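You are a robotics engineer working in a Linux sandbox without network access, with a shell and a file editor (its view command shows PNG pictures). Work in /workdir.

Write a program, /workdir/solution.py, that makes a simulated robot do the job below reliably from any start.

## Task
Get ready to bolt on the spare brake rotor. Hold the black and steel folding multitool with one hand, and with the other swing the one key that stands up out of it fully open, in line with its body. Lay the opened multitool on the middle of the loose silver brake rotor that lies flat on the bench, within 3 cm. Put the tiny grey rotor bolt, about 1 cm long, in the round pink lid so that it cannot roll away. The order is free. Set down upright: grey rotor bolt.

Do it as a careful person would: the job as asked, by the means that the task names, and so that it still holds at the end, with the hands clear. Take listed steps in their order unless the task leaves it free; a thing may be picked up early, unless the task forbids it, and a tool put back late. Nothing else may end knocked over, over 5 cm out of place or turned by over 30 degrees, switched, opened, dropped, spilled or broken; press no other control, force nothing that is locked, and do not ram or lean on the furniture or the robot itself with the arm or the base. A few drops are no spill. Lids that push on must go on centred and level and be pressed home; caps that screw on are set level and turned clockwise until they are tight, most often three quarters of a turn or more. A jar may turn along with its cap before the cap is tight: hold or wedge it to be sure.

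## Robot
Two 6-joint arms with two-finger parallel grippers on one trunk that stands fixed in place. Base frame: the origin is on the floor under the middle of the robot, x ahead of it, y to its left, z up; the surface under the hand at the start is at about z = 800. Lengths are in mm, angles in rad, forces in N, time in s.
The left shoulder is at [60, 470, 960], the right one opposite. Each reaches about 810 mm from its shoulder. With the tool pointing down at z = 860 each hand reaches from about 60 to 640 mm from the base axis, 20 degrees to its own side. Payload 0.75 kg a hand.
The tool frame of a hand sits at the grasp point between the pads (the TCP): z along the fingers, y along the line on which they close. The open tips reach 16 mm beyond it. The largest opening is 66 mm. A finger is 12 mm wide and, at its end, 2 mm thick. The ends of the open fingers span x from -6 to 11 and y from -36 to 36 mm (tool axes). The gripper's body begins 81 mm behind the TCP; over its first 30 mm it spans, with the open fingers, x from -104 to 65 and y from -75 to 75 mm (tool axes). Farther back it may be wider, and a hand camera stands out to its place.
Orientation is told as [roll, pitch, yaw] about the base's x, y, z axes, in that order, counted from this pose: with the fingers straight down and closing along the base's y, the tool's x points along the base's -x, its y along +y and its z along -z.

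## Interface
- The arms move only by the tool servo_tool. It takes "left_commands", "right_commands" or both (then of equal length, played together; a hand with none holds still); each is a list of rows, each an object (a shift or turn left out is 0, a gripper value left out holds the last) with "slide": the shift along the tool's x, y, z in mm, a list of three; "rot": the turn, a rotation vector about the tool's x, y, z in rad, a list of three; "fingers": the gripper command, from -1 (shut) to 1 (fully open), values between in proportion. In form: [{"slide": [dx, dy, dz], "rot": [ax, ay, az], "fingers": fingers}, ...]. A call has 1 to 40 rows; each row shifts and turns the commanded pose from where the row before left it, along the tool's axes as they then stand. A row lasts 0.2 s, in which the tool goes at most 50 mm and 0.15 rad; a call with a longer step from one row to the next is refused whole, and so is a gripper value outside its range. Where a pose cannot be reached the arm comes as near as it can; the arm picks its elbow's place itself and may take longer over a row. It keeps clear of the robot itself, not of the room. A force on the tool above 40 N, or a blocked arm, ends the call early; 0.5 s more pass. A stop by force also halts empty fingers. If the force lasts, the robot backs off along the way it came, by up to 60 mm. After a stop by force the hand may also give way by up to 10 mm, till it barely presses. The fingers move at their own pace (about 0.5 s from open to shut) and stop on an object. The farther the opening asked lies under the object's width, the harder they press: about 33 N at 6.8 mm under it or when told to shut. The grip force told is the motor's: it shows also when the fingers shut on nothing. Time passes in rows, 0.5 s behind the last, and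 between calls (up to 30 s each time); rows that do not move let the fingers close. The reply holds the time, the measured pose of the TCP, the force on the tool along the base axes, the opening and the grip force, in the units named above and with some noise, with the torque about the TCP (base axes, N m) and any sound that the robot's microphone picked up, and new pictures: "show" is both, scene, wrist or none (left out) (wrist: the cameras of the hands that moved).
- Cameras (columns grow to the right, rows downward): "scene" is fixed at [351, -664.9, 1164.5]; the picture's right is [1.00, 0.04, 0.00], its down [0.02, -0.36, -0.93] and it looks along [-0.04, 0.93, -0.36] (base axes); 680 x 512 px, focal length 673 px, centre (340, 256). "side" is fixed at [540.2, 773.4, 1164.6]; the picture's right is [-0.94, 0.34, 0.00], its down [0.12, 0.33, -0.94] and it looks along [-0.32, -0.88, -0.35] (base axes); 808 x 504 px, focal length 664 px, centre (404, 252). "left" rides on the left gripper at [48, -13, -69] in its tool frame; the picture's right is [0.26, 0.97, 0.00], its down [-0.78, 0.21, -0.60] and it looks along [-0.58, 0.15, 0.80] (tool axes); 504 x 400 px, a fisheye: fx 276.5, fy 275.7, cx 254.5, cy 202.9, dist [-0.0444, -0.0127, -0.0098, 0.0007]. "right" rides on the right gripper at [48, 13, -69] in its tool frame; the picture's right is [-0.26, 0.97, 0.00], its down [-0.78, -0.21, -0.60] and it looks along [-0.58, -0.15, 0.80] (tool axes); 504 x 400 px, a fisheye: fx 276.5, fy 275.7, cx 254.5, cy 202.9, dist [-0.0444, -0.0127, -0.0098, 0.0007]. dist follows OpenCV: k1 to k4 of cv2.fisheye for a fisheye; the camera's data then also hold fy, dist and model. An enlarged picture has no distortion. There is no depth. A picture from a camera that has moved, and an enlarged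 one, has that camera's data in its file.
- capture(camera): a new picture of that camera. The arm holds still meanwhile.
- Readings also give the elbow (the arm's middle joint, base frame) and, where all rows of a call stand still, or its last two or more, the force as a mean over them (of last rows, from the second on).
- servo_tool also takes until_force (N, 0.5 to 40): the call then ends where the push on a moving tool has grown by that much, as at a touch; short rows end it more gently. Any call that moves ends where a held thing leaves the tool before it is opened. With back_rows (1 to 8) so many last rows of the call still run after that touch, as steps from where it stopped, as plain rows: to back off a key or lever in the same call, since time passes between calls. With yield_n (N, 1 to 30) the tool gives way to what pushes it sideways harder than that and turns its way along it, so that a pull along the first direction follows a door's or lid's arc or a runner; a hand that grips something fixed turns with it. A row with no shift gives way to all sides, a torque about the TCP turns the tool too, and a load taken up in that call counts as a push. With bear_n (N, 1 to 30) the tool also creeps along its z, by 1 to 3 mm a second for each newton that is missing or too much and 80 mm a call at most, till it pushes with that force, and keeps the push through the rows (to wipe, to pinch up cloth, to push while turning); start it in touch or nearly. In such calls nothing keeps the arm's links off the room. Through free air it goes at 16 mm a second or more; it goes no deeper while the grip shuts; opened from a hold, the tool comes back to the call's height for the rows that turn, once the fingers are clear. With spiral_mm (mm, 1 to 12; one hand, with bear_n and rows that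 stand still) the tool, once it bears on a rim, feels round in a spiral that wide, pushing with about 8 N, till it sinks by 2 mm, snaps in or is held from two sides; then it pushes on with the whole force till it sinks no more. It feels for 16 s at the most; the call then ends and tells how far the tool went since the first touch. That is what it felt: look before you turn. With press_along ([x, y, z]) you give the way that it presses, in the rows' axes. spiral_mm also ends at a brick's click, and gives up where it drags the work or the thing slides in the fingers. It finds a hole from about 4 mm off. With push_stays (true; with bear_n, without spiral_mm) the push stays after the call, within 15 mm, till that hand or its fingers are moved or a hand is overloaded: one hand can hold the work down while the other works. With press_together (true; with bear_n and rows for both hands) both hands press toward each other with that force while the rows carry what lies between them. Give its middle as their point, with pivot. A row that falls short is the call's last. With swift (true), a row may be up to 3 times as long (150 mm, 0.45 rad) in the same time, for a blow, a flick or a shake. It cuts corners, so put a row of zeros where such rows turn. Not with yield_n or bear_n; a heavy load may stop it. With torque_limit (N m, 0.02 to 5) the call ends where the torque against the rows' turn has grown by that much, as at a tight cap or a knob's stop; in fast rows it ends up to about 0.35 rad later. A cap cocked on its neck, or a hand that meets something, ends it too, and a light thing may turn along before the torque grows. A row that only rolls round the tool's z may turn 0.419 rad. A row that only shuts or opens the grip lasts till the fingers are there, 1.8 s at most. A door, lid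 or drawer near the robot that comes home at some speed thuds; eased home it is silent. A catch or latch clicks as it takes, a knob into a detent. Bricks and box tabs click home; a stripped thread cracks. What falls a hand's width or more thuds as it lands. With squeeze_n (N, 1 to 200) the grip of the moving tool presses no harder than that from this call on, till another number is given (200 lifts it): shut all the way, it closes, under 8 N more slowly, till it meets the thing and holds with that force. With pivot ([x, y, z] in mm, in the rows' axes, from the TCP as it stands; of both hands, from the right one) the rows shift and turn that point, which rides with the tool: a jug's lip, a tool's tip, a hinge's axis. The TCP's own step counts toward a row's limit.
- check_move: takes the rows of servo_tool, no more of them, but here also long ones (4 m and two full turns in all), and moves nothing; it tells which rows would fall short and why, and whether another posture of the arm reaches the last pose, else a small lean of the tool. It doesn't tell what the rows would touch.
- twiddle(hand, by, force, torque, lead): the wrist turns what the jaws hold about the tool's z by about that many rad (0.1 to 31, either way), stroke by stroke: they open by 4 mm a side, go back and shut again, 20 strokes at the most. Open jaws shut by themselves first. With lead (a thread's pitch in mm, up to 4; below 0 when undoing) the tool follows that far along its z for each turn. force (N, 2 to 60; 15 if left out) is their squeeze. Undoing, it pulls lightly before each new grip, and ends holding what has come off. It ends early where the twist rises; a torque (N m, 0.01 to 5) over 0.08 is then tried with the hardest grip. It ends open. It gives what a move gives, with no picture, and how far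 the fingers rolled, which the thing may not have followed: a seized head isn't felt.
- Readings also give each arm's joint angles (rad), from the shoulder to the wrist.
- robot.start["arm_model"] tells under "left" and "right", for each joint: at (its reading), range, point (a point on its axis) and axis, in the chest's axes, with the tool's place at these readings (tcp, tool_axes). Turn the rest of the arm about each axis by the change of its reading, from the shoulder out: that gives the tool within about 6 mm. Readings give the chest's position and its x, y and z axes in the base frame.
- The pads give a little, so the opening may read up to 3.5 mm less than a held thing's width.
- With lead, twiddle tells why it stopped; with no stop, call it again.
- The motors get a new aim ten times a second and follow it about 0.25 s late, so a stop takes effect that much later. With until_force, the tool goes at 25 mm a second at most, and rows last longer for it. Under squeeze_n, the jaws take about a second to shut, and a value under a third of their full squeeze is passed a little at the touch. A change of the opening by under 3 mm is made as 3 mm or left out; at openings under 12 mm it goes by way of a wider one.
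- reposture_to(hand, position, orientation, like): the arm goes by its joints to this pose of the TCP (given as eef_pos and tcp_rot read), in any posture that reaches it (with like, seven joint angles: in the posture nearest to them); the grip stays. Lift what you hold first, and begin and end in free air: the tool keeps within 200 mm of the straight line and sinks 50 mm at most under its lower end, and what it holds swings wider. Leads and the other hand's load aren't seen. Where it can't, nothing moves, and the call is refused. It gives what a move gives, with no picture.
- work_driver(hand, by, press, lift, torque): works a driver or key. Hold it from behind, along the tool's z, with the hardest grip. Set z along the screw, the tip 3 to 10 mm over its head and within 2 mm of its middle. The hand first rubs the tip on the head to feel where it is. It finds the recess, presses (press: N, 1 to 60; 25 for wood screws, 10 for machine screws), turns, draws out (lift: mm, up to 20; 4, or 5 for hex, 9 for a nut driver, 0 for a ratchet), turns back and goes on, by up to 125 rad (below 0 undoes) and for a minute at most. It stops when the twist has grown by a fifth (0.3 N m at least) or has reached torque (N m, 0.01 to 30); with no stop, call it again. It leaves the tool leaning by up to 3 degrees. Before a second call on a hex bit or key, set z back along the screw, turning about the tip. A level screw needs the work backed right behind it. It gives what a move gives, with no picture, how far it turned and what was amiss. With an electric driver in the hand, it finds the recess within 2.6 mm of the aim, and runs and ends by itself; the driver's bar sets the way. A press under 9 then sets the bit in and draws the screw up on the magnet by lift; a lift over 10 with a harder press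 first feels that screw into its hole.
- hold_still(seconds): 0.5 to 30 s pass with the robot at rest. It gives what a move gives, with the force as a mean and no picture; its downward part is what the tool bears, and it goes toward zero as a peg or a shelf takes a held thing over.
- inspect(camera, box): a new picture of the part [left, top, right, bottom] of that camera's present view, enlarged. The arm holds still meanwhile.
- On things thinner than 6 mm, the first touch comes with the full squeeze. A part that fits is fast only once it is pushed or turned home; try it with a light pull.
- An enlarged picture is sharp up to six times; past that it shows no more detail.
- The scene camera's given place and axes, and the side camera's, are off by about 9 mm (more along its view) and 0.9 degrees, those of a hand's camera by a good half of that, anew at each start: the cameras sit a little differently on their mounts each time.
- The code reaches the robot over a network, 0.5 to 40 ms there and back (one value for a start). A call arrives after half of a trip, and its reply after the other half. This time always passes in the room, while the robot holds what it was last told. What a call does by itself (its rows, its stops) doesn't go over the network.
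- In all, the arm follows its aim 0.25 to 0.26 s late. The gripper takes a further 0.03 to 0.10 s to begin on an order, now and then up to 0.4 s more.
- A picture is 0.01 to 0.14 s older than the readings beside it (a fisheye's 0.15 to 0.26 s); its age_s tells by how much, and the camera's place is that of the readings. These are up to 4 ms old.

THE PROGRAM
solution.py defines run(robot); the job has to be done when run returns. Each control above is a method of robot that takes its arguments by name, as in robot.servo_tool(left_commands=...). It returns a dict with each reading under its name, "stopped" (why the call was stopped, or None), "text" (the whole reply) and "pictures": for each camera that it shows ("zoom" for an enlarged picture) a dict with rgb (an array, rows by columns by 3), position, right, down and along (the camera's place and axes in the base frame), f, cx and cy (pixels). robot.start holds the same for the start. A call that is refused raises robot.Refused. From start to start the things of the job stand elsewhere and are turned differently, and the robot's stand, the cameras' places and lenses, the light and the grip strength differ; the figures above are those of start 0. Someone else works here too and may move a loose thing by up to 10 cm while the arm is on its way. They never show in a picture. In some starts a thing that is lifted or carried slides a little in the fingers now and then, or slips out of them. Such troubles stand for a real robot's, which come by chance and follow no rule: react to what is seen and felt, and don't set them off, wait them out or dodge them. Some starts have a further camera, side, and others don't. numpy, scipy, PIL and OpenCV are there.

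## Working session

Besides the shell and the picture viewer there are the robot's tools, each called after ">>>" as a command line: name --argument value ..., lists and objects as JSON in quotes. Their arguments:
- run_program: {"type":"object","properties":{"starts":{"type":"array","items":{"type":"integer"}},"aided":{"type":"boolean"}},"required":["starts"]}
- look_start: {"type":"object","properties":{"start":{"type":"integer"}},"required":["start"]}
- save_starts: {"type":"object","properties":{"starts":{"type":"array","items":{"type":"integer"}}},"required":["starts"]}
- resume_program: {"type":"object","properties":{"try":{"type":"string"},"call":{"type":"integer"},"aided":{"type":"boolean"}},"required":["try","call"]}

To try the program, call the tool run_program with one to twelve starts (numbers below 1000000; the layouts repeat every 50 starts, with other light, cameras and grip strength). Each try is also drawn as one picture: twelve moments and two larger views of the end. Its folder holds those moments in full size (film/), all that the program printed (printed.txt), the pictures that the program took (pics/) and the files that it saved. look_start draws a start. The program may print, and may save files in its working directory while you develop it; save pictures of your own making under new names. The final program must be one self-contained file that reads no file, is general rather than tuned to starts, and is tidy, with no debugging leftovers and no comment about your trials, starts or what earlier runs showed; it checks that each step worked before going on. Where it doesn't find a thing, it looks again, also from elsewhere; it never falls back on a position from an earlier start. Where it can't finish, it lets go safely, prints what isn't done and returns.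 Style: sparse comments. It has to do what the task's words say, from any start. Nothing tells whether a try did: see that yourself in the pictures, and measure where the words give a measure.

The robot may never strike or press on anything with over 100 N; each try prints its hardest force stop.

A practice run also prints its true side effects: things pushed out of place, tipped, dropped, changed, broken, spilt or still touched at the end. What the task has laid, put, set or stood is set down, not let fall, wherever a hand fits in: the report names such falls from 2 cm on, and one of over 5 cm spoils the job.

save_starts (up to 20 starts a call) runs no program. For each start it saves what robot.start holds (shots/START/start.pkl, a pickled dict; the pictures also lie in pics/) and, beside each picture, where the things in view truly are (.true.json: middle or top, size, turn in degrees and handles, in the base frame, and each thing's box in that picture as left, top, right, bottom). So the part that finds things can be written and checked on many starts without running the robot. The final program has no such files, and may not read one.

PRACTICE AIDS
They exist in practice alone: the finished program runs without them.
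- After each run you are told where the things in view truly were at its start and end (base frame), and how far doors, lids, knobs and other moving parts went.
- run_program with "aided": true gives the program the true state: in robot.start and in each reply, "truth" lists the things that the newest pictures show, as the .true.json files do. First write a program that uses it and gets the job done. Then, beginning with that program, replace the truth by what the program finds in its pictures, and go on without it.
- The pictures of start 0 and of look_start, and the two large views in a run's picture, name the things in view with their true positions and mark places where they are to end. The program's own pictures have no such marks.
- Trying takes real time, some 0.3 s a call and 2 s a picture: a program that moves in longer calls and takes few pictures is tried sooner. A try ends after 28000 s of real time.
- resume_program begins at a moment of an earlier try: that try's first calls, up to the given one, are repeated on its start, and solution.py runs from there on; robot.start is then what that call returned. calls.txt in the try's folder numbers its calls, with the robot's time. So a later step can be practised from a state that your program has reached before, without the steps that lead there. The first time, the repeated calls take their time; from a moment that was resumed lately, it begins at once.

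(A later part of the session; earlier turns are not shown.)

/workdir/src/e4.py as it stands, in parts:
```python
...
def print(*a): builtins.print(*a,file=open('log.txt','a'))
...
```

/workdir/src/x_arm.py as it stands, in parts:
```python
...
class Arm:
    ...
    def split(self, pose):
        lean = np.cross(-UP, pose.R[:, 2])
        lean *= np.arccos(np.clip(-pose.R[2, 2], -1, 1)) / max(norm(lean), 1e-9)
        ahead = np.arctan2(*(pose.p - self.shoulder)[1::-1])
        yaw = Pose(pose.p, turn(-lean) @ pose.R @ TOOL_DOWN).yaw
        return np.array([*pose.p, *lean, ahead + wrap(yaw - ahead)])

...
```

>>> run_program --starts '[440,455,434,414,428,429,401,417,423,446,431,409]'

```text
start 440: the program ran to its end; ended at 424 s after 257 calls; force stops 0; side effects: none; picture: runs/050_start440/film.png
truly, at the start (base frame, mm): folding multitool middle [572.0, 18.0, 807.0], turned -90.0 degrees; star key middle [580.0, -8.0, 821.0], turned to 70.0 degrees (shut 0.0, open 180.0); slotted brake rotor middle [407.0, 257.0, 801.0], turned 130.0 degrees; spare bolt middle [597.0, -89.0, 805.0], turned 166.0 degrees; pink lid top [405.0, -30.0, 802.0], turned 8.0 degrees; pink tub lid middle [405.0, -30.0, 806.0], turned 8.0 degrees; three millimetre key middle [559.0, -1.0, 807.0], turned to -0.0 degrees (shut 0.0, open 180.0); four millimetre key middle [564.0, 33.0, 807.0], turned to -0.0 degrees (shut 0.0, open 180.0); cross-head key middle [569.0, 0.0, 807.0], turned to -0.0 degrees (shut 0.0, open 180.0); five millimetre key middle [575.0, 31.0, 807.0], turned to -0.0 degrees (shut 0.0, open 180.0); thinnest hex key middle [585.0, 40.0, 807.0], turned to -0.0 degrees (shut 0.0, open 180.0)
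truly, at the end (base frame, mm): folding multitool middle [408.0, 265.0, 809.0], turned -90.0 degrees; star key middle [416.0, 220.0, 809.0], turned to 180.0 degrees (shut 0.0, open 180.0); slotted brake rotor middle [407.0, 257.0, 801.0], turned 130.0 degrees; spare bolt middle [389.0, -48.0, 807.0], turned 108.0 degrees; pink lid top [405.0, -30.0, 802.0], turned 7.0 degrees; four millimetre key middle [400.0, 281.0, 809.0], turned to -0.0 degrees (shut 0.0, open 180.0); five millimetre key middle [410.0, 278.0, 809.0], turned to -0.0 degrees (shut 0.0, open 180.0); thinnest hex key middle [421.0, 287.0, 809.0], turned to -0.0 degrees (shut 0.0, open 180.0); three millimetre key middle [394.0, 246.0, 809.0], turned to -0.0 degrees (shut 0.0, open 180.0); cross-head key middle [405.0, 248.0, 809.0], turned to -0.0 degrees (shut 0.0, open 180.0); pink rag middle [674.0, -424.0, 816.0], its own corners [[675.0, -273.0, 803.0], [653.0, -524.0, 803.0], [656.0, -567.0, 806.0], [787.0, -358.0, 808.0]], 38% lying open; green star driver middle [430.0, 829.0, 806.0], turned -90.0 degrees; pink tub lid middle [405.0, -30.0, 806.0], turned 7.0 degrees
truly, parts that move: star key turns from 0 (shut) to 180 (open) degrees: 70 at the start, 70 to 180 on the way, 180 at the end; three millimetre key turns from 0 (shut) to 180 (open) degrees: -0 at the start, -0 to -0 on the way, -0 at the end; four millimetre key turns from 0 (shut) to 180 (open) degrees: -0 at the start, -0 to -0 on the way, -0 at the end; cross-head key turns from 0 (shut) to 180 (open) degrees: -0 at the start, -0 to -0 on the way, -0 at the end; five millimetre key turns from 0 (shut) to 180 (open) degrees: -0 at the start, -0 to -0 on the way, -0 at the end; thinnest hex key turns from 0 (shut) to 180 (open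) degrees: -0 at the start, -0 to -0 on the way, -0 at the end; pliers handle turns from 0 (shut) to 32 (open) degrees: 0 at the start, 0 to 0 on the way, 0 at the end

start 455: the program ran to its end; ended at 336 s after 219 calls; force stops 0; side effects: none; picture: runs/050_start455/film.png
truly, at the start (base frame, mm): folding multitool middle [565.0, 18.0, 807.0], turned -90.0 degrees; star key middle [573.0, -8.0, 821.0], turned to 70.0 degrees (shut 0.0, open 180.0); slotted brake rotor middle [487.0, 255.0, 801.0], turned 93.0 degrees; spare bolt middle [455.0, -227.0, 805.0], turned -68.0 degrees; pink lid top [395.0, -47.0, 802.0], turned 174.0 degrees; pink tub lid middle [395.0, -47.0, 806.0], turned 174.0 degrees; four millimetre key middle [557.0, 33.0, 807.0], turned to -0.0 degrees (shut 0.0, open 180.0); three millimetre key middle [551.0, -1.0, 807.0], turned to -0.0 degrees (shut 0.0, open 180.0); five millimetre key middle [568.0, 30.0, 807.0], turned to -0.0 degrees (shut 0.0, open 180.0); cross-head key middle [562.0, 0.0, 807.0], turned to -0.0 degrees (shut 0.0, open 180.0); thinnest hex key middle [579.0, 39.0, 807.0], turned to -0.0 degrees (shut 0.0, open 180.0)
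truly, at the end (base frame, mm): folding multitool middle [488.0, 260.0, 809.0], turned -88.0 degrees; star key middle [498.0, 215.0, 809.0], turned to 180.0 degrees (shut 0.0, open 180.0); slotted brake rotor middle [487.0, 255.0, 801.0], turned 93.0 degrees; spare bolt middle [382.0, -63.0, 807.0], turned -48.0 degrees; pink lid top [395.0, -47.0, 802.0], turned 174.0 degrees; four millimetre key middle [479.0, 275.0, 809.0], turned to -0.0 degrees (shut 0.0, open 180.0); five millimetre key middle [490.0, 273.0, 809.0], turned to -0.0 degrees (shut 0.0, open 180.0); thinnest hex key middle [501.0, 282.0, 809.0], turned to -0.0 degrees (shut 0.0, open 180.0); three millimetre key middle [475.0, 240.0, 809.0], turned to -0.0 degrees (shut 0.0, open 180.0); cross-head key middle [486.0, 242.0, 809.0], turned to -0.0 degrees (shut 0.0, open 180.0); pink rag middle [674.0, -424.0, 816.0], its own corners [[675.0, -274.0, 803.0], [653.0, -524.0, 803.0], [655.0, -567.0, 806.0], [787.0, -359.0, 808.0]], 38% lying open; pink tub lid middle [395.0, -47.0, 806.0], turned 174.0 degrees; green star driver middle [430.0, 829.0, 806.0], turned -90.0 degrees
truly, parts that move: star key turns from 0 (shut) to 180 (open) degrees: 70 at the start, 70 to 180 on the way, 180 at the end; four millimetre key turns from 0 (shut) to 180 (open) degrees: -0 at the start, -0 to -0 on the way, -0 at the end; three millimetre key turns from 0 (shut) to 180 (open) degrees: -0 at the start, -0 to -0 on the way, -0 at the end; five millimetre key turns from 0 (shut) to 180 (open) degrees: -0 at the start, -0 to -0 on the way, -0 at the end; cross-head key turns from 0 (shut) to 180 (open) degrees: -0 at the start, -0 to -0 on the way, -0 at the end; thinnest hex key turns from 0 (shut) to 180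 (open) degrees: -0 at the start, -0 to -0 on the way, -0 at the end; pliers handle turns from 0 (shut) to 32 (open) degrees: 0 at the start, 0 to 0 on the way, 0 at the end

start 434: the program ran to its end; ended at 395 s after 259 calls; force stops 0; side effects: none; picture: runs/050_start434/film.png
truly, at the start (base frame, mm): folding multitool middle [576.0, -134.0, 807.0], turned -90.0 degrees; star key middle [584.0, -160.0, 821.0], turned to 70.0 degrees (shut 0.0, open 180.0); slotted brake rotor middle [532.0, 200.0, 801.0], turned 77.0 degrees; spare bolt middle [541.0, -358.0, 805.0], turned 107.0 degrees; pink lid top [401.0, -53.0, 802.0], turned 101.0 degrees; pink tub lid middle [401.0, -53.0, 806.0], turned 101.0 degrees; three millimetre key middle [562.0, -153.0, 807.0], turned to -0.0 degrees (shut 0.0, open 180.0); four millimetre key middle [568.0, -119.0, 807.0], turned to -0.0 degrees (shut 0.0, open 180.0); cross-head key middle [573.0, -152.0, 807.0], turned to -0.0 degrees (shut 0.0, open 180.0); five millimetre key middle [579.0, -122.0, 807.0], turned to -0.0 degrees (shut 0.0, open 180.0); thinnest hex key middle [589.0, -113.0, 807.0], turned to -0.0 degrees (shut 0.0, open 180.0)
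truly, at the end (base frame, mm): folding multitool middle [534.0, 207.0, 809.0], turned -89.0 degrees; star key middle [543.0, 162.0, 809.0], turned to 180.0 degrees (shut 0.0, open 180.0); slotted brake rotor middle [532.0, 200.0, 801.0], turned 77.0 degrees; spare bolt middle [388.0, -67.0, 807.0], turned -80.0 degrees; pink lid top [401.0, -53.0, 802.0], turned 101.0 degrees; four millimetre key middle [525.0, 223.0, 809.0], turned to -0.0 degrees (shut 0.0, open 180.0); five millimetre key middle [536.0, 220.0, 809.0], turned to -0.0 degrees (shut 0.0, open 180.0); thinnest hex key middle [547.0, 229.0, 809.0], turned to -0.0 degrees (shut 0.0, open 180.0); three millimetre key middle [521.0, 188.0, 809.0], turned to -0.0 degrees (shut 0.0, open 180.0); cross-head key middle [532.0, 190.0, 809.0], turned to -0.0 degrees (shut 0.0, open 180.0); green star driver middle [430.0, 779.0, 806.0], turned -90.0 degrees; pink tub lid middle [401.0, -53.0, 806.0], turned 101.0 degrees
truly, parts that move: star key turns from 0 (shut) to 180 (open) degrees: 70 at the start, 70 to 180 on the way, 180 at the end; three millimetre key turns from 0 (shut) to 180 (open) degrees: -0 at the start, -0 to -0 on the way, -0 at the end; four millimetre key turns from 0 (shut) to 180 (open) degrees: -0 at the start, -0 to -0 on the way, -0 at the end; cross-head key turns from 0 (shut) to 180 (open) degrees: -0 at the start, -0 to -0 on the way, -0 at the end; five millimetre key turns from 0 (shut) to 180 (open) degrees: -0 at the start, -0 to -0 on the way, -0 at the end; thinnest hex key turns from 0 (shut) to 180 (open) degrees: -0 at the start, -0 to -0 on the way, -0 at the end; pliers handle turns from 0 (shut) to 32 (open) degrees: 0 at the start, 0 to 0 on the way, 0 at the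 end

start 414: the program ran to its end; ended at 354 s after 234 calls; force stops 0; side effects: none; picture: runs/050_start414/film.png
truly, at the start (base frame, mm): folding multitool middle [591.0, -39.0, 807.0], turned -90.0 degrees; star key middle [599.0, -65.0, 821.0], turned to 70.0 degrees (shut 0.0, open 180.0); slotted brake rotor middle [528.0, 150.0, 801.0], turned 8.0 degrees; spare bolt middle [374.0, -250.0, 805.0], turned 33.0 degrees; pink lid top [416.0, -80.0, 802.0], turned 2.0 degrees; pink tub lid middle [416.0, -80.0, 806.0], turned 2.0 degrees; four millimetre key middle [583.0, -24.0, 807.0], turned to -0.0 degrees (shut 0.0, open 180.0); five millimetre key middle [594.0, -26.0, 807.0], turned to -0.0 degrees (shut 0.0, open 180.0); three millimetre key middle [578.0, -58.0, 807.0], turned to -0.0 degrees (shut 0.0, open 180.0); thinnest hex key middle [604.0, -17.0, 807.0], turned to -0.0 degrees (shut 0.0, open 180.0); cross-head key middle [588.0, -57.0, 807.0], turned to -0.0 degrees (shut 0.0, open 180.0); pink rag middle [674.0, -474.0, 816.0], its own corners [[675.0, -323.0, 803.0], [653.0, -574.0, 803.0], [656.0, -617.0, 806.0], [787.0, -408.0, 808.0]], 38% lying open
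truly, at the end (base frame, mm): folding multitool middle [529.0, 158.0, 809.0], turned -85.0 degrees; star key middle [541.0, 113.0, 809.0], turned to 180.0 degrees (shut 0.0, open 180.0); slotted brake rotor middle [528.0, 150.0, 801.0], turned 8.0 degrees; spare bolt middle [403.0, -96.0, 807.0], turned 45.0 degrees; pink lid top [416.0, -80.0, 802.0], turned 2.0 degrees; four millimetre key middle [519.0, 173.0, 809.0], turned to -0.0 degrees (shut 0.0, open 180.0); five millimetre key middle [530.0, 171.0, 809.0], turned to -0.0 degrees (shut 0.0, open 180.0); thinnest hex key middle [540.0, 181.0, 809.0], turned to -0.0 degrees (shut 0.0, open 180.0); three millimetre key middle [517.0, 138.0, 809.0], turned to -0.0 degrees (shut 0.0, open 180.0); green star driver middle [430.0, 779.0, 806.0], turned -90.0 degrees; cross-head key middle [527.0, 140.0, 809.0], turned to -0.0 degrees (shut 0.0, open 180.0); pink tub lid middle [416.0, -80.0, 806.0], turned 2.0 degrees; pink rag middle [674.0, -474.0, 816.0], its own corners [[675.0, -323.0, 803.0], [653.0, -574.0, 803.0], [656.0, -617.0, 806.0], [787.0, -408.0, 808.0]], 38% lying open
truly, parts that move: star key turns from 0 (shut) to 180 (open) degrees: 70 at the start, 70 to 180 on the way, 180 at the end; four millimetre key turns from 0 (shut) to 180 (open) degrees: -0 at the start, -0 to -0 on the way, -0 at the end; five millimetre key turns from 0 (shut) to 180 (open) degrees: -0 at the start, -0 to -0 on the way, -0 at the end; three millimetre key turns from 0 (shut) to 180 (open) degrees: -0 at the start, -0 to -0 on the way, -0 at the end; thinnest hex key turns from 0 (shut) to 180 (open) degrees: -0 at the start, -0 to -0 on the way, -0 at the end; cross-head key turns from 0 (shut) to 180 (open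) degrees: -0 at the start, -0 to -0 on the way, -0 at the end; pliers handle turns from 0 (shut) to 32 (open) degrees: 0 at the start, 0 to 0 on the way, 0 at the end

start 428: the program ran to its end; ended at 400 s after 253 calls; force stops 0; side effects: none; picture: runs/050_start428/film.png
truly, at the start (base frame, mm): folding multitool middle [538.0, 152.0, 807.0], turned -90.0 degrees; star key middle [546.0, 126.0, 821.0], turned to 70.0 degrees (shut 0.0, open 180.0); slotted brake rotor middle [369.0, 257.0, 801.0], turned 18.0 degrees; spare bolt middle [554.0, -152.0, 805.0], turned -177.0 degrees; pink lid top [385.0, -17.0, 802.0], turned -98.0 degrees; pink tub lid middle [385.0, -17.0, 806.0], turned -98.0 degrees; three millimetre key middle [525.0, 133.0, 807.0], turned to -0.0 degrees (shut 0.0, open 180.0); four millimetre key middle [530.0, 167.0, 807.0], turned to -0.0 degrees (shut 0.0, open 180.0); cross-head key middle [535.0, 134.0, 807.0], turned to -0.0 degrees (shut 0.0, open 180.0); five millimetre key middle [541.0, 164.0, 807.0], turned to -0.0 degrees (shut 0.0, open 180.0); thinnest hex key middle [552.0, 173.0, 807.0], turned to -0.0 degrees (shut 0.0, open 180.0)
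truly, at the end (base frame, mm): folding multitool middle [370.0, 266.0, 809.0], turned -84.0 degrees; star key middle [383.0, 221.0, 809.0], turned to 180.0 degrees (shut 0.0, open 180.0); slotted brake rotor middle [369.0, 257.0, 801.0], turned 18.0 degrees; spare bolt middle [370.0, -34.0, 807.0], turned 174.0 degrees; pink lid top [385.0, -17.0, 802.0], turned -98.0 degrees; four millimetre key middle [361.0, 281.0, 809.0], turned to -0.0 degrees (shut 0.0, open 180.0); thinnest hex key middle [382.0, 289.0, 809.0], turned to -0.0 degrees (shut 0.0, open 180.0); five millimetre key middle [372.0, 279.0, 809.0], turned to -0.0 degrees (shut 0.0, open 180.0); three millimetre key middle [359.0, 245.0, 809.0], turned to -0.0 degrees (shut 0.0, open 180.0); cross-head key middle [369.0, 248.0, 809.0], turned to -0.0 degrees (shut 0.0, open 180.0); grey shop towel middle [429.0, -750.0, 806.0], its own corners [[288.0, -599.0, 805.0], [302.0, -896.0, 803.0], [557.0, -901.0, 807.0], [568.0, -603.0, 803.0]], 89% lying open; pink rag middle [674.0, -374.0, 816.0], its own corners [[675.0, -224.0, 803.0], [653.0, -474.0, 803.0], [655.0, -517.0, 806.0], [787.0, -309.0, 808.0]], 38% lying open
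truly, parts that move: star key turns from 0 (shut) to 180 (open) degrees: 70 at the start, 70 to 180 on the way, 180 at the end; three millimetre key turns from 0 (shut) to 180 (open) degrees: -0 at the start, -0 to -0 on the way, -0 at the end; four millimetre key turns from 0 (shut) to 180 (open) degrees: -0 at the start, -0 to -0 on the way, -0 at the end; cross-head key turns from 0 (shut) to 180 (open) degrees: -0 at the start, -0 to -0 on the way, -0 at the end; five millimetre key turns from 0 (shut) to 180 (open) degrees: -0 at the start, -0 to -0 on the way, -0 at the end; thinnest hex key turns from 0 (shut) to 180 (open) degrees: -0 at the start, -0 to -0 on the way, -0 at the end; pliers handle turns from 0 (shut) to 32 (open) degrees: 0 at the start, 0 to 0 on the way, 0 at the end

start 429: the program ran to its end; ended at 520 s after 342 calls; force stops 0; side effects: none; picture: runs/050_start429/film.png
truly, at the start (base frame, mm): folding multitool middle [563.0, -10.0, 807.0], turned -90.0 degrees; star key middle [571.0, -36.0, 821.0], turned to 70.0 degrees (shut 0.0, open 180.0); slotted brake rotor middle [401.0, 286.0, 801.0], turned -25.0 degrees; spare bolt middle [433.0, -269.0, 805.0], turned -91.0 degrees; pink lid top [378.0, -46.0, 802.0], turned 148.0 degrees; pink tub lid middle [378.0, -46.0, 806.0], turned 148.0 degrees; four millimetre key middle [555.0, 5.0, 807.0], turned to -0.0 degrees (shut 0.0, open 180.0); five millimetre key middle [566.0, 3.0, 807.0], turned to -0.0 degrees (shut 0.0, open 180.0); three millimetre key middle [550.0, -29.0, 807.0], turned to -0.0 degrees (shut 0.0, open 180.0); thinnest hex key middle [576.0, 12.0, 807.0], turned to -0.0 degrees (shut 0.0, open 180.0); cross-head key middle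 [560.0, -28.0, 807.0], turned to -0.0 degrees (shut 0.0, open 180.0)
truly, at the end (base frame, mm): folding multitool middle [402.0, 292.0, 809.0], turned -88.0 degrees; star key middle [412.0, 247.0, 809.0], turned to 180.0 degrees (shut 0.0, open 180.0); slotted brake rotor middle [400.0, 286.0, 801.0], turned -25.0 degrees; spare bolt middle [360.0, -61.0, 807.0], turned -115.0 degrees; pink lid top [377.0, -46.0, 802.0], turned 148.0 degrees; four millimetre key middle [394.0, 307.0, 809.0], turned to -0.0 degrees (shut 0.0, open 180.0); five millimetre key middle [405.0, 305.0, 809.0], turned to -0.0 degrees (shut 0.0, open 180.0); thinnest hex key middle [415.0, 314.0, 809.0], turned to -0.0 degrees (shut 0.0, open 180.0); three millimetre key middle [389.0, 273.0, 809.0], turned to -0.0 degrees (shut 0.0, open 180.0); cross-head key middle [400.0, 275.0, 809.0], turned to -0.0 degrees (shut 0.0, open 180.0); pink tub lid middle [377.0, -46.0, 806.0], turned 148.0 degrees; pink rag middle [674.0, -424.0, 816.0], its own corners [[675.0, -273.0, 803.0], [653.0, -524.0, 803.0], [656.0, -567.0, 806.0], [787.0, -358.0, 808.0]], 38% lying open; green star driver middle [430.0, 829.0, 806.0], turned -90.0 degrees
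truly, parts that move: star key turns from 0 (shut) to 180 (open) degrees: 70 at the start, 69.6 to 180 on the way, 180 at the end; four millimetre key turns from 0 (shut) to 180 (open) degrees: -0 at the start, -0 to -0 on the way, -0 at the end; five millimetre key turns from 0 (shut) to 180 (open) degrees: -0 at the start, -0 to -0 on the way, -0 at the end; three millimetre key turns from 0 (shut) to 180 (open) degrees: -0 at the start, -0 to -0 on the way, -0 at the end; thinnest hex key turns from 0 (shut) to 180 (open) degrees: -0 at the start, -0 to -0 on the way, -0 at the end; cross-head key turns from 0 (shut) to 180 (open) degrees: -0 at the start, -0 to -0 on the way, -0 at the end; pliers handle turns from 0 (shut) to 32 (open) degrees: 0 at the start, 0 to 0 on the way, 0 at the end

start 401: the program ran to its end; ended at 376 s after 233 calls; force stops 0; side effects: none; picture: runs/050_start401/film.png
truly, at the start (base frame, mm): folding multitool middle [496.0, -168.0, 807.0], turned -90.0 degrees; star key middle [504.0, -194.0, 821.0], turned to 70.0 degrees (shut 0.0, open 180.0); slotted brake rotor middle [311.0, 91.0, 801.0], turned -8.0 degrees; spare bolt middle [420.0, -346.0, 805.0], turned -136.0 degrees; pink lid top [328.0, -135.0, 802.0], turned -68.0 degrees; pink tub lid middle [328.0, -135.0, 806.0], turned -68.0 degrees; four millimetre key middle [488.0, -153.0, 807.0], turned to -0.0 degrees (shut 0.0, open 180.0); five millimetre key middle [499.0, -156.0, 807.0], turned to -0.0 degrees (shut 0.0, open 180.0); thinnest hex key middle [509.0, -146.0, 807.0], turned to -0.0 degrees (shut 0.0, open 180.0); three millimetre key middle [482.0, -187.0, 807.0], turned to -0.0 degrees (shut 0.0, open 180.0); cross-head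 key middle [493.0, -186.0, 807.0], turned to -0.0 degrees (shut 0.0, open 180.0); pink rag middle [624.0, -474.0, 816.0], its own corners [[625.0, -324.0, 803.0], [603.0, -574.0, 803.0], [605.0, -617.0, 806.0], [737.0, -409.0, 808.0]], 38% lying open
truly, at the end (base frame, mm): folding multitool middle [315.0, 99.0, 809.0], turned -107.0 degrees; star key middle [309.0, 53.0, 809.0], turned to 180.0 degrees (shut 0.0, open 180.0); slotted brake rotor middle [311.0, 91.0, 801.0], turned -8.0 degrees; spare bolt middle [315.0, -151.0, 807.0], turned -104.0 degrees; pink lid top [328.0, -135.0, 802.0], turned -68.0 degrees; pink tub lid middle [328.0, -135.0, 806.0], turned -68.0 degrees; four millimetre key middle [311.0, 116.0, 809.0], turned to -0.0 degrees (shut 0.0, open 180.0); thinnest hex key middle [334.0, 115.0, 809.0], turned to -0.0 degrees (shut 0.0, open 180.0); five millimetre key middle [321.0, 110.0, 809.0], turned to -0.0 degrees (shut 0.0, open 180.0); three millimetre key middle [296.0, 84.0, 809.0], turned to -0.0 degrees (shut 0.0, open 180.0); cross-head key middle [307.0, 83.0, 809.0], turned to -0.0 degrees (shut 0.0, open 180.0); green star driver middle [380.0, 779.0, 806.0], turned -90.0 degrees; pink rag middle [624.0, -474.0, 816.0], its own corners [[625.0, -324.0, 803.0], [603.0, -574.0, 803.0], [605.0, -617.0, 806.0], [737.0, -409.0, 808.0]], 38% lying open
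truly, parts that move: star key turns from 0 (shut) to 180 (open) degrees: 70 at the start, 70 to 180 on the way, 180 at the end; four millimetre key turns from 0 (shut) to 180 (open) degrees: -0 at the start, -0 to -0 on the way, -0 at the end; five millimetre key turns from 0 (shut) to 180 (open) degrees: -0 at the start, -0 to -0 on the way, -0 at the end; thinnest hex key turns from 0 (shut) to 180 (open) degrees: -0 at the start, -0 to -0 on the way, -0 at the end; three millimetre key turns from 0 (shut) to 180 (open) degrees: -0 at the start, -0 to -0 on the way, -0 at the end; cross-head key turns from 0 (shut) to 180 (open) degrees: -0 at the start, -0 to -0 on the way, -0 at the end; pliers handle turns from 0 (shut) to 32 (open) degrees: 0 at the start, 0 to 0 on the way, 0 at the end

start 417: the program ran to its end; ended at 289 s after 190 calls; force stops 0; side effects: none; picture: runs/050_start417/film.png
truly, at the start (base frame, mm): folding multitool middle [490.0, -31.0, 807.0], turned -90.0 degrees; star key middle [498.0, -57.0, 821.0], turned to 70.0 degrees (shut 0.0, open 180.0); slotted brake rotor middle [408.0, 289.0, 801.0], turned 122.0 degrees; spare bolt middle [483.0, -126.0, 805.0], turned -67.0 degrees; pink lid top [326.0, -22.0, 802.0], turned 174.0 degrees; three millimetre key middle [476.0, -50.0, 807.0], turned to -0.0 degrees (shut 0.0, open 180.0); pink tub lid middle [326.0, -22.0, 806.0], turned 174.0 degrees; cross-head key middle [487.0, -49.0, 807.0], turned to -0.0 degrees (shut 0.0, open 180.0); four millimetre key middle [482.0, -16.0, 807.0], turned to -0.0 degrees (shut 0.0, open 180.0); five millimetre key middle [493.0, -18.0, 807.0], turned to -0.0 degrees (shut 0.0, open 180.0); thinnest hex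 key middle [503.0, -9.0, 807.0], turned to -0.0 degrees (shut 0.0, open 180.0); pink rag middle [624.0, -424.0, 816.0], its own corners [[625.0, -274.0, 803.0], [603.0, -524.0, 803.0], [605.0, -567.0, 806.0], [737.0, -359.0, 808.0]], 38% lying open
truly, at the end (base frame, mm): folding multitool middle [408.0, 300.0, 809.0], turned -87.0 degrees; star key middle [419.0, 254.0, 809.0], turned to 180.0 degrees (shut 0.0, open 180.0); slotted brake rotor middle [408.0, 289.0, 801.0], turned 122.0 degrees; spare bolt middle [315.0, -41.0, 807.0], turned -48.0 degrees; pink lid top [326.0, -22.0, 802.0], turned 174.0 degrees; four millimetre key middle [399.0, 315.0, 809.0], turned to -0.0 degrees (shut 0.0, open 180.0); five millimetre key middle [410.0, 312.0, 809.0], turned to -0.0 degrees (shut 0.0, open 180.0); thinnest hex key middle [420.0, 322.0, 809.0], turned to -0.0 degrees (shut 0.0, open 180.0); three millimetre key middle [396.0, 280.0, 809.0], turned to -0.0 degrees (shut 0.0, open 180.0); cross-head key middle [407.0, 282.0, 809.0], turned to -0.0 degrees (shut 0.0, open 180.0); pink rag middle [624.0, -424.0, 816.0], its own corners [[625.0, -274.0, 803.0], [603.0, -524.0, 803.0], [605.0, -567.0, 806.0], [737.0, -359.0, 808.0]], 38% lying open; green star driver middle [380.0, 829.0, 806.0], turned -90.0 degrees; pink tub lid middle [326.0, -22.0, 806.0], turned 174.0 degrees
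truly, parts that move: star key turns from 0 (shut) to 180 (open) degrees: 70 at the start, 70 to 180 on the way, 180 at the end; three millimetre key turns from 0 (shut) to 180 (open) degrees: -0 at the start, -0 to -0 on the way, -0 at the end; cross-head key turns from 0 (shut) to 180 (open) degrees: -0 at the start, -0 to -0 on the way, -0 at the end; four millimetre key turns from 0 (shut) to 180 (open) degrees: -0 at the start, -0 to -0 on the way, -0 at the end; five millimetre key turns from 0 (shut) to 180 (open) degrees: -0 at the start, -0 to -0 on the way, -0 at the end; thinnest hex key turns from 0 (shut) to 180 (open) degrees: -0 at the start, -0 to -0 on the way, -0 at the end; pliers handle turns from 0 (shut) to 32 (open) degrees: 0 at the start, 0 to 0 on the way, 0 at the end

start 423: the program ran to its end; ended at 409 s after 261 calls; force stops 0; side effects: none; picture: runs/050_start423/film.png
truly, at the start (base frame, mm): folding multitool middle [475.0, -40.0, 807.0], turned -90.0 degrees; star key middle [483.0, -66.0, 821.0], turned to 70.0 degrees (shut 0.0, open 180.0); slotted brake rotor middle [358.0, 249.0, 801.0], turned 179.0 degrees; spare bolt middle [531.0, -205.0, 805.0], turned -162.0 degrees; pink lid top [320.0, -53.0, 802.0], turned 5.0 degrees; pink tub lid middle [320.0, -53.0, 806.0], turned 5.0 degrees; three millimetre key middle [462.0, -59.0, 807.0], turned to -0.0 degrees (shut 0.0, open 180.0); four millimetre key middle [467.0, -25.0, 807.0], turned to -0.0 degrees (shut 0.0, open 180.0); cross-head key middle [472.0, -58.0, 807.0], turned to -0.0 degrees (shut 0.0, open 180.0); five millimetre key middle [478.0, -27.0, 807.0], turned to -0.0 degrees (shut 0.0, open 180.0); thinnest hex key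 middle [488.0, -18.0, 807.0], turned to -0.0 degrees (shut 0.0, open 180.0)
truly, at the end (base frame, mm): folding multitool middle [361.0, 256.0, 809.0], turned -95.0 degrees; star key middle [364.0, 210.0, 809.0], turned to 180.0 degrees (shut 0.0, open 180.0); slotted brake rotor middle [358.0, 249.0, 801.0], turned 179.0 degrees; spare bolt middle [309.0, -70.0, 807.0], turned -137.0 degrees; pink lid top [320.0, -52.0, 802.0], turned 5.0 degrees; four millimetre key middle [354.0, 272.0, 809.0], turned to -0.0 degrees (shut 0.0, open 180.0); thinnest hex key middle [376.0, 277.0, 809.0], turned to -0.0 degrees (shut 0.0, open 180.0); five millimetre key middle [364.0, 269.0, 809.0], turned to -0.0 degrees (shut 0.0, open 180.0); three millimetre key middle [345.0, 238.0, 809.0], turned to -0.0 degrees (shut 0.0, open 180.0); cross-head key middle [356.0, 239.0, 809.0], turned to -0.0 degrees (shut 0.0, open 180.0); pink rag middle [624.0, -424.0, 816.0], its own corners [[625.0, -273.0, 803.0], [603.0, -524.0, 803.0], [606.0, -567.0, 806.0], [737.0, -358.0, 808.0]], 38% lying open; pink tub lid middle [320.0, -52.0, 806.0], turned 5.0 degrees; green star driver middle [380.0, 829.0, 806.0], turned -90.0 degrees
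truly, parts that move: star key turns from 0 (shut) to 180 (open) degrees: 70 at the start, 70 to 180 on the way, 180 at the end; three millimetre key turns from 0 (shut) to 180 (open) degrees: -0 at the start, -0 to -0 on the way, -0 at the end; four millimetre key turns from 0 (shut) to 180 (open) degrees: -0 at the start, -0 to -0 on the way, -0 at the end; cross-head key turns from 0 (shut) to 180 (open) degrees: -0 at the start, -0 to -0 on the way, -0 at the end; five millimetre key turns from 0 (shut) to 180 (open) degrees: -0 at the start, -0 to -0 on the way, -0 at the end; thinnest hex key turns from 0 (shut) to 180 (open) degrees: -0 at the start, -0 to -0 on the way, -0 at the end; pliers handle turns from 0 (shut) to 32 (open) degrees: 0 at the start, 0 to 0 on the way, 0 at the end

start 446: the program ran to its end; ended at 349 s after 223 calls; force stops 0; side effects: none; picture: runs/050_start446/film.png
truly, at the start (base frame, mm): folding multitool middle [546.0, -124.0, 807.0], turned -90.0 degrees; star key middle [554.0, -150.0, 821.0], turned to 70.0 degrees (shut 0.0, open 180.0); slotted brake rotor middle [353.0, 298.0, 801.0], turned -121.0 degrees; spare bolt middle [379.0, -217.0, 805.0], turned 97.0 degrees; pink lid top [320.0, -56.0, 802.0], turned 86.0 degrees; pink tub lid middle [320.0, -56.0, 806.0], turned 86.0 degrees; three millimetre key middle [532.0, -143.0, 807.0], turned to -0.0 degrees (shut 0.0, open 180.0); four millimetre key middle [538.0, -109.0, 807.0], turned to -0.0 degrees (shut 0.0, open 180.0); cross-head key middle [543.0, -142.0, 807.0], turned to -0.0 degrees (shut 0.0, open 180.0); five millimetre key middle [549.0, -112.0, 807.0], turned to -0.0 degrees (shut 0.0, open 180.0); thinnest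 hex key middle [559.0, -103.0, 807.0], turned to -0.0 degrees (shut 0.0, open 180.0); pink rag middle [624.0, -424.0, 816.0], its own corners [[625.0, -274.0, 803.0], [603.0, -524.0, 803.0], [605.0, -567.0, 806.0], [737.0, -359.0, 808.0]], 38% lying open
truly, at the end (base frame, mm): folding multitool middle [355.0, 307.0, 809.0], turned -91.0 degrees; star key middle [362.0, 261.0, 809.0], turned to 180.0 degrees (shut 0.0, open 180.0); slotted brake rotor middle [353.0, 298.0, 801.0], turned -121.0 degrees; spare bolt middle [310.0, -73.0, 807.0], turned 117.0 degrees; pink lid top [320.0, -56.0, 802.0], turned 86.0 degrees; four millimetre key middle [347.0, 323.0, 809.0], turned to -0.0 degrees (shut 0.0, open 180.0); five millimetre key middle [358.0, 320.0, 809.0], turned to -0.0 degrees (shut 0.0, open 180.0); thinnest hex key middle [369.0, 328.0, 809.0], turned to -0.0 degrees (shut 0.0, open 180.0); three millimetre key middle [341.0, 288.0, 809.0], turned to -0.0 degrees (shut 0.0, open 180.0); cross-head key middle [352.0, 289.0, 809.0], turned to -0.0 degrees (shut 0.0, open 180.0); pink rag middle [624.0, -424.0, 816.0], its own corners [[625.0, -274.0, 803.0], [603.0, -524.0, 803.0], [605.0, -567.0, 806.0], [737.0, -359.0, 808.0]], 38% lying open; pink tub lid middle [320.0, -56.0, 806.0], turned 86.0 degrees; green star driver middle [380.0, 829.0, 806.0], turned -90.0 degrees
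truly, parts that move: star key turns from 0 (shut) to 180 (open) degrees: 70 at the start, 70 to 180 on the way, 180 at the end; three millimetre key turns from 0 (shut) to 180 (open) degrees: -0 at the start, -0 to -0 on the way, -0 at the end; four millimetre key turns from 0 (shut) to 180 (open) degrees: -0 at the start, -0 to -0 on the way, -0 at the end; cross-head key turns from 0 (shut) to 180 (open) degrees: -0 at the start, -0 to -0 on the way, -0 at the end; five millimetre key turns from 0 (shut) to 180 (open) degrees: -0 at the start, -0 to -0 on the way, -0 at the end; thinnest hex key turns from 0 (shut) to 180 (open) degrees: -0 at the start, -0 to -0 on the way, -0 at the end; pliers handle turns from 0 (shut) to 32 (open) degrees: 0 at the start, 0 to 0 on the way, 0 at the end

start 431: the program ran to its end; ended at 350 s after 221 calls; force stops 0; side effects: none; picture: runs/050_start431/film.png
truly, at the start (base frame, mm): folding multitool middle [530.0, 101.0, 807.0], turned -90.0 degrees; star key middle [538.0, 75.0, 821.0], turned to 70.0 degrees (shut 0.0, open 180.0); slotted brake rotor middle [314.0, 260.0, 801.0], turned -143.0 degrees; spare bolt middle [398.0, -207.0, 805.0], turned 38.0 degrees; pink lid top [329.0, -33.0, 802.0], turned -115.0 degrees; pink tub lid middle [329.0, -33.0, 806.0], turned -115.0 degrees; four millimetre key middle [522.0, 116.0, 807.0], turned to -0.0 degrees (shut 0.0, open 180.0); five millimetre key middle [533.0, 114.0, 807.0], turned to -0.0 degrees (shut 0.0, open 180.0); three millimetre key middle [517.0, 82.0, 807.0], turned to -0.0 degrees (shut 0.0, open 180.0); thinnest hex key middle [543.0, 123.0, 807.0], turned to -0.0 degrees (shut 0.0, open 180.0); cross-head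 key middle [527.0, 83.0, 807.0], turned to -0.0 degrees (shut 0.0, open 180.0)
truly, at the end (base frame, mm): folding multitool middle [314.0, 267.0, 809.0], turned -91.0 degrees; star key middle [321.0, 221.0, 809.0], turned to 180.0 degrees (shut 0.0, open 180.0); slotted brake rotor middle [314.0, 259.0, 801.0], turned -142.0 degrees; spare bolt middle [319.0, -51.0, 807.0], turned 58.0 degrees; pink lid top [329.0, -34.0, 802.0], turned -115.0 degrees; four millimetre key middle [306.0, 283.0, 809.0], turned to -0.0 degrees (shut 0.0, open 180.0); thinnest hex key middle [328.0, 288.0, 809.0], turned to -0.0 degrees (shut 0.0, open 180.0); five millimetre key middle [317.0, 280.0, 809.0], turned to -0.0 degrees (shut 0.0, open 180.0); three millimetre key middle [300.0, 248.0, 809.0], turned to -0.0 degrees (shut 0.0, open 180.0); cross-head key middle [311.0, 249.0, 809.0], turned to -0.0 degrees (shut 0.0, open 180.0); pink rag middle [624.0, -424.0, 816.0], its own corners [[625.0, -273.0, 803.0], [603.0, -524.0, 803.0], [606.0, -567.0, 806.0], [737.0, -358.0, 808.0]], 38% lying open; green star driver middle [380.0, 829.0, 806.0], turned -90.0 degrees; pink tub lid middle [329.0, -34.0, 806.0], turned -115.0 degrees
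truly, parts that move: star key turns from 0 (shut) to 180 (open) degrees: 70 at the start, 70 to 180 on the way, 180 at the end; four millimetre key turns from 0 (shut) to 180 (open) degrees: -0 at the start, -0 to -0 on the way, -0 at the end; five millimetre key turns from 0 (shut) to 180 (open) degrees: -0 at the start, -0 to -0 on the way, -0 at the end; three millimetre key turns from 0 (shut) to 180 (open) degrees: -0 at the start, -0 to -0 on the way, -0 at the end; thinnest hex key turns from 0 (shut) to 180 (open) degrees: -0 at the start, -0 to -0 on the way, -0 at the end; cross-head key turns from 0 (shut) to 180 (open) degrees: -0 at the start, -0 to -0 on the way, -0 at the end; pliers handle turns from 0 (shut) to 32 (open) degrees: 0 at the start, 0 to 0 on the way, 0 at the end; mountain bike axle turns from 0 (shut) to 360 (open) degrees: -0 at the start, -0 to -0 on the way, -0 at the end

start 409: the program ran to its end; ended at 286 s after 191 calls; force stops 0; side effects: none; picture: runs/050_start409/film.png
truly, at the start (base frame, mm): folding multitool middle [509.0, -59.0, 807.0], turned -90.0 degrees; star key middle [517.0, -85.0, 821.0], turned to 70.0 degrees (shut 0.0, open 180.0); slotted brake rotor middle [478.0, 161.0, 801.0], turned 30.0 degrees; spare bolt middle [481.0, -333.0, 805.0], turned 112.0 degrees; pink lid top [330.0, -208.0, 802.0], turned 110.0 degrees; four millimetre key middle [501.0, -44.0, 807.0], turned to -0.0 degrees (shut 0.0, open 180.0); five millimetre key middle [512.0, -47.0, 807.0], turned to -0.0 degrees (shut 0.0, open 180.0); thinnest hex key middle [522.0, -38.0, 807.0], turned to -0.0 degrees (shut 0.0, open 180.0); three millimetre key middle [495.0, -78.0, 807.0], turned to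 -0.0 degrees (shut 0.0, open 180.0); pink tub lid middle [330.0, -208.0, 806.0], turned 110.0 degrees; cross-head key middle [506.0, -77.0, 807.0], turned to -0.0 degrees (shut 0.0, open 180.0); pink rag middle [624.0, -424.0, 816.0], its own corners [[625.0, -274.0, 803.0], [603.0, -524.0, 803.0], [605.0, -567.0, 806.0], [737.0, -359.0, 808.0]], 38% lying open
truly, at the end (base frame, mm): folding multitool middle [481.0, 168.0, 809.0], turned -94.0 degrees; star key middle [486.0, 122.0, 809.0], turned to 180.0 degrees (shut 0.0, open 180.0); slotted brake rotor middle [478.0, 160.0, 801.0], turned 30.0 degrees; spare bolt middle [315.0, -222.0, 807.0], turned 138.0 degrees; pink lid top [330.0, -208.0, 802.0], turned 110.0 degrees; pink tub lid middle [330.0, -208.0, 806.0], turned 110.0 degrees; four millimetre key middle [474.0, 184.0, 809.0], turned to -0.0 degrees (shut 0.0, open 180.0); five millimetre key middle [484.0, 180.0, 809.0], turned to -0.0 degrees (shut 0.0, open 180.0); thinnest hex key middle [496.0, 188.0, 809.0], turned to -0.0 degrees (shut 0.0, open 180.0); three millimetre key middle [466.0, 149.0, 809.0], turned to -0.0 degrees (shut 0.0, open 180.0); cross-head key middle [477.0, 150.0, 809.0], turned to -0.0 degrees (shut 0.0, open 180.0); pink rag middle [624.0, -424.0, 816.0], its own corners [[625.0, -274.0, 803.0], [603.0, -524.0, 803.0], [605.0, -567.0, 806.0], [737.0, -359.0, 808.0]], 38% lying open; green star driver middle [380.0, 829.0, 806.0], turned -90.0 degrees
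truly, parts that move: star key turns from 0 (shut) to 180 (open) degrees: 70 at the start, 70 to 180 on the way, 180 at the end; four millimetre key turns from 0 (shut) to 180 (open) degrees: -0 at the start, -0 to -0 on the way, -0 at the end; five millimetre key turns from 0 (shut) to 180 (open) degrees: -0 at the start, -0 to -0 on the way, -0 at the end; thinnest hex key turns from 0 (shut) to 180 (open) degrees: -0 at the start, -0 to -0 on the way, -0 at the end; three millimetre key turns from 0 (shut) to 180 (open) degrees: -0 at the start, -0 to -0 on the way, -0 at the end; cross-head key turns from 0 (shut) to 180 (open) degrees: -0 at the start, -0 to -0 on the way, -0 at the end; pliers handle turns from 0 (shut) to 32 (open) degrees: 0 at the start, 0 to 0 on the way, 0 at the end
```

```bash
cd /workdir; for d in runs/050_start*; do echo "$d reposture=$(grep -c reposture $d/calls.txt) printed=$(wc -c < $d/printed.txt) left=$(grep -c -i 'left the tool\|leaves the tool\|stopped' $d/calls.txt)"; done; head -5 runs/050_start429/calls.txt | cut -c1-220; grep -n reposture runs/050_start429/calls.txt | cut -c1-160; ls runs/050_start429
```

```text
runs/050_start401 reposture=4 printed=0 left=0
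runs/050_start409 reposture=4 printed=0 left=0
runs/050_start414 reposture=4 printed=0 left=0
runs/050_start417 reposture=4 printed=0 left=0
runs/050_start423 reposture=6 printed=0 left=0
runs/050_start428 reposture=4 printed=0 left=0
runs/050_start429 reposture=8 printed=0 left=0
runs/050_start431 reposture=4 printed=0 left=0
runs/050_start434 reposture=6 printed=0 left=0
runs/050_start440 reposture=4 printed=0 left=0
runs/050_start446 reposture=4 printed=0 left=0
runs/050_start455 reposture=4 printed=0 left=0
1 0.8 s reposture_to
2 1.5 s reposture_to
3 8.6 s servo_tool
4 11.9 s servo_tool
5 11.9 s capture
1:1 0.8 s reposture_to
2:2 1.5 s reposture_to
33:33 53.1 s reposture_to
35:35 55.2 s reposture_to
176:176 269.6 s reposture_to
178:178 271.7 s reposture_to
340:340 518.3 s reposture_to
342:342 520.4 s reposture_to
calls.txt
film
film.png
pics
printed.txt
solution.py
```

View /workdir/runs/050_start440/film.png

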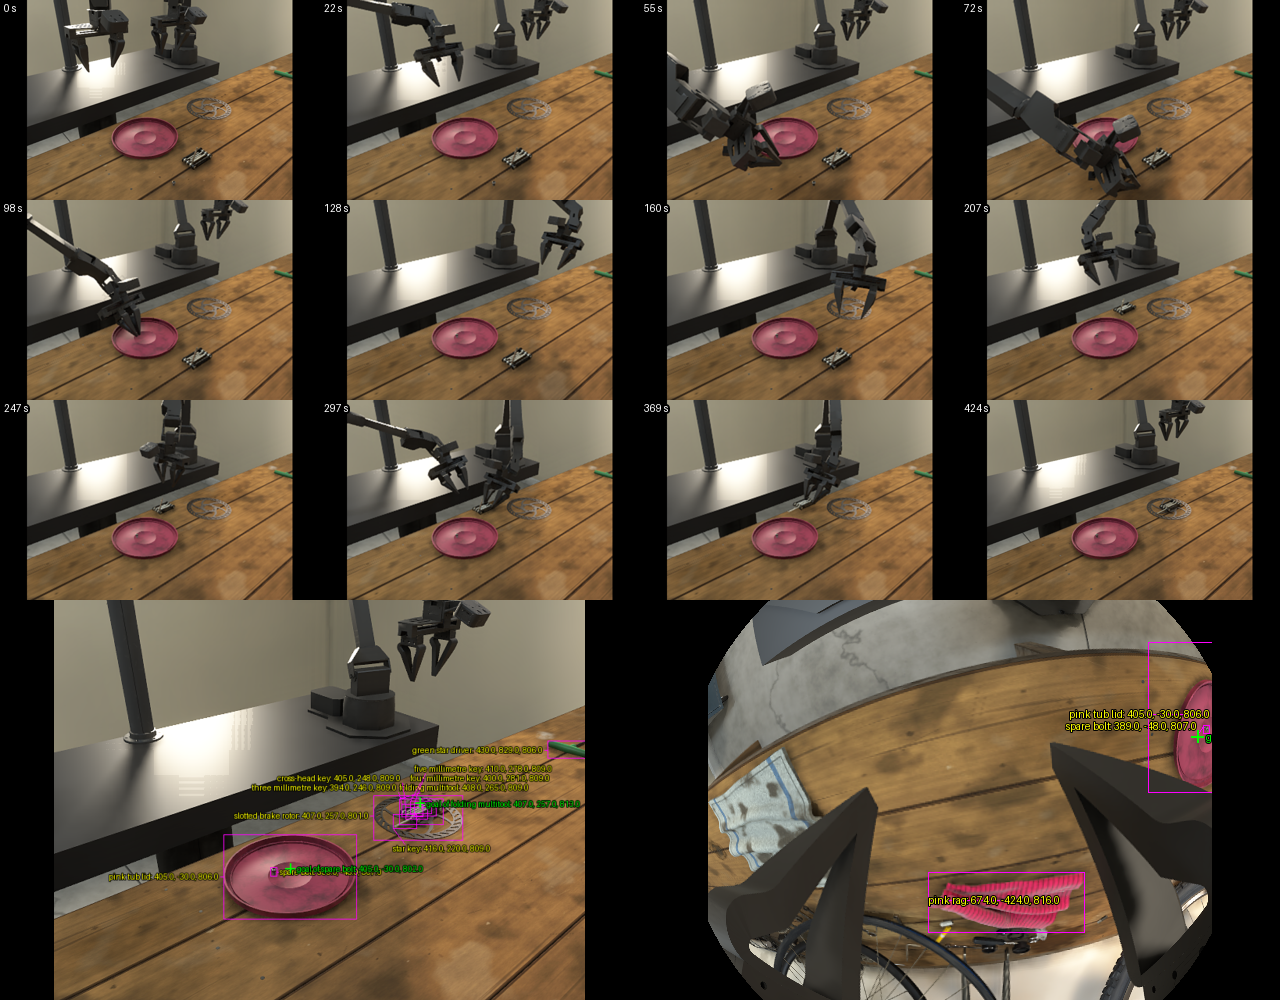

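```bash
cd /workdir && for s in 423 429 434; do echo == $s; grep -n reposture runs/050_start$s/calls.txt | cut -d: -f2 | tr '\n' ';'; echo; done; ls runs/050_start429/pics | head -20; cat vw.py; cat mont.py; sed -n 18,36p runs/050_start429/calls.txt; sed -n 160,180p runs/050_start429/calls.txt
```

```text
== 423
1 0.8 s reposture_to;2 1.5 s reposture_to;155 242.9 s reposture_to;160 253.2 s reposture_to;259 406.5 s reposture_to;261 408.5 s reposture_to;
== 429
1 0.8 s reposture_to;2 1.5 s reposture_to;33 53.1 s reposture_to;35 55.2 s reposture_to;176 269.6 s reposture_to;178 271.7 s reposture_to;340 518.3 s reposture_to;342 520.4 s reposture_to;
== 434
1 0.8 s reposture_to;2 1.5 s reposture_to;30 52.1 s reposture_to;32 54.1 s reposture_to;257 393.4 s reposture_to;259 395.5 s reposture_to;
000_left.json
000_left.png
000_right.json
000_right.png
000_scene.json
000_scene.png
000_side.json
000_side.png
006_right.json
006_right.png
008_right.json
008_right.png
011_right.json
011_right.png
013_right.json
013_right.png
016_right.json
016_right.png
018_right.json
018_right.png
from vlib import *
vs=views(glob.glob(f'runs/{int(sys.argv[1]):03d}_start{sys.argv[2]}')[0]); ids=[int(a) for a in sys.argv[3:]]
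ims=[show(vs[i]) for i in ids]
S=440
ims=[cv2.resize(i,None,fx=S/max(i.shape[:2]),fy=S/max(i.shape[:2]),interpolation=cv2.INTER_AREA if max(i.shape)>S else cv2.INTER_CUBIC) for i in ims]
mont(ims,'v/a.png',min(4,len(ids)) if len(ids) not in (5,6) else 3,1.0,ids)
import sys,cv2,numpy as np
def mont(files,out,cols,scale=1.0,labels=None):
    ims=[cv2.imread(f) if isinstance(f,str) else f for f in files]
    h=max(i.shape[0] for i in ims);w=max(i.shape[1] for i in ims)
    rows=(len(ims)+cols-1)//cols
    M=np.zeros((rows*h,cols*w,3),np.uint8)
    for k,i in enumerate(ims):
        i=i.copy()
        if labels: cv2.putText(i,str(labels[k]),(5,22),0,0.7,(0,255,255),2)
        M[k//cols*h:k//cols*h+i.shape[0],k%cols*w:k%cols*w+i.shape[1]]=i
    if scale!=1: M=cv2.resize(M,None,fx=scale,fy=scale,interpolation=cv2.INTER_AREA)
    cv2.imwrite(out,M)
if __name__=='__main__':
    mont(sys.argv[4:],sys.argv[1],int(sys.argv[2]),float(sys.argv[3]),[f.split('/')[-1][:-4] for f in sys.argv[4:]])
18 35.3 s inspect
19 39.0 s servo_tool
20 39.0 s inspect
21 39.1 s inspect
22 41.0 s servo_tool
23 42.8 s servo_tool
24 42.8 s inspect
25 42.9 s inspect
26 44.9 s servo_tool
27 44.9 s inspect
28 45.0 s inspect
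29 45.0 s inspect
30 47.1 s servo_tool
31 49.0 s servo_tool
32 52.4 s servo_tool
33 53.1 s reposture_to
34 54.5 s servo_tool
35 55.2 s reposture_to
36 59.8 s servo_tool
160 239.8 s inspect
161 240.3 s inspect
162 243.8 s servo_tool
163 243.8 s inspect
164 247.0 s servo_tool
165 247.0 s capture
166 250.2 s servo_tool
167 252.3 s servo_tool
168 254.5 s servo_tool
169 255.6 s servo_tool
170 257.5 s servo_tool
171 259.1 s servo_tool
172 261.2 s servo_tool
173 262.4 s servo_tool
174 263.5 s servo_tool
175 268.9 s servo_tool
176 269.6 s reposture_to
177 270.9 s servo_tool
178 271.7 s reposture_to
179 276.5 s servo_tool
180 276.5 s inspect
```

```bash
cd /workdir && python3 - <<'EOF'
import glob,cv2
from mont import mont
def pics(s,lo,hi):
    return [f for f in sorted(glob.glob(f'runs/050_start{s}/pics/*.png')) if lo<=int(f.split('/')[-1][:3])<=hi]
for s,lo,hi in ((429,22,40),(434,20,38),(429,160,184),(423,140,166)):
    print(s,[f.split('/')[-1] for f in pics(s,lo,hi)])
EOF
sed -n 138,163p runs/050_start423/calls.txt | tr '\n' ';'; echo; sed -n 18,36p runs/050_start434/calls.txt | tr '\n' ';'
```

```text
429 ['022_zoom.png', '024_zoom.png', '025_zoom.png', '029_zoom.png', '030_zoom.png', '032_zoom.png', '033_zoom.png', '034_zoom.png']
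434 ['021_zoom.png', '022_zoom.png', '024_zoom.png', '025_zoom.png', '029_zoom.png', '030_zoom.png', '031_zoom.png']
429 ['162_left.png', '164_zoom.png', '167_left.png', '169_left.png', '171_left.png', '174_left.png', '176_zoom.png', '177_zoom.png', '178_left.png', '181_zoom.png', '182_zoom.png', '183_zoom.png']
423 ['144_zoom.png', '145_zoom.png', '146_zoom.png', '152_zoom.png', '153_zoom.png', '155_zoom.png']
138 215.2 s servo_tool;139 216.3 s servo_tool;140 218.2 s servo_tool;141 219.4 s servo_tool;142 221.1 s servo_tool;143 225.1 s servo_tool;144 226.8 s servo_tool;145 226.8 s inspect;146 227.2 s inspect;147 228.0 s inspect;148 229.6 s servo_tool;149 234.3 s servo_tool;150 234.4 s capture;151 237.0 s servo_tool;152 238.2 s servo_tool;153 240.9 s servo_tool;154 242.2 s servo_tool;155 242.9 s reposture_to;156 244.4 s servo_tool;157 246.4 s servo_tool;158 247.5 s servo_tool;159 252.5 s servo_tool;160 253.2 s reposture_to;161 257.8 s servo_tool;162 257.8 s inspect;163 258.2 s inspect;
18 36.8 s inspect;19 40.4 s servo_tool;20 40.4 s inspect;21 40.4 s inspect;22 42.2 s servo_tool;23 44.0 s servo_tool;24 44.0 s inspect;25 44.1 s inspect;26 44.1 s inspect;27 46.1 s servo_tool;28 47.6 s servo_tool;29 51.4 s servo_tool;30 52.1 s reposture_to;31 53.4 s servo_tool;32 54.1 s reposture_to;33 58.0 s servo_tool;34 58.0 s capture;35 61.8 s servo_tool;36 61.8 s inspect;
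```

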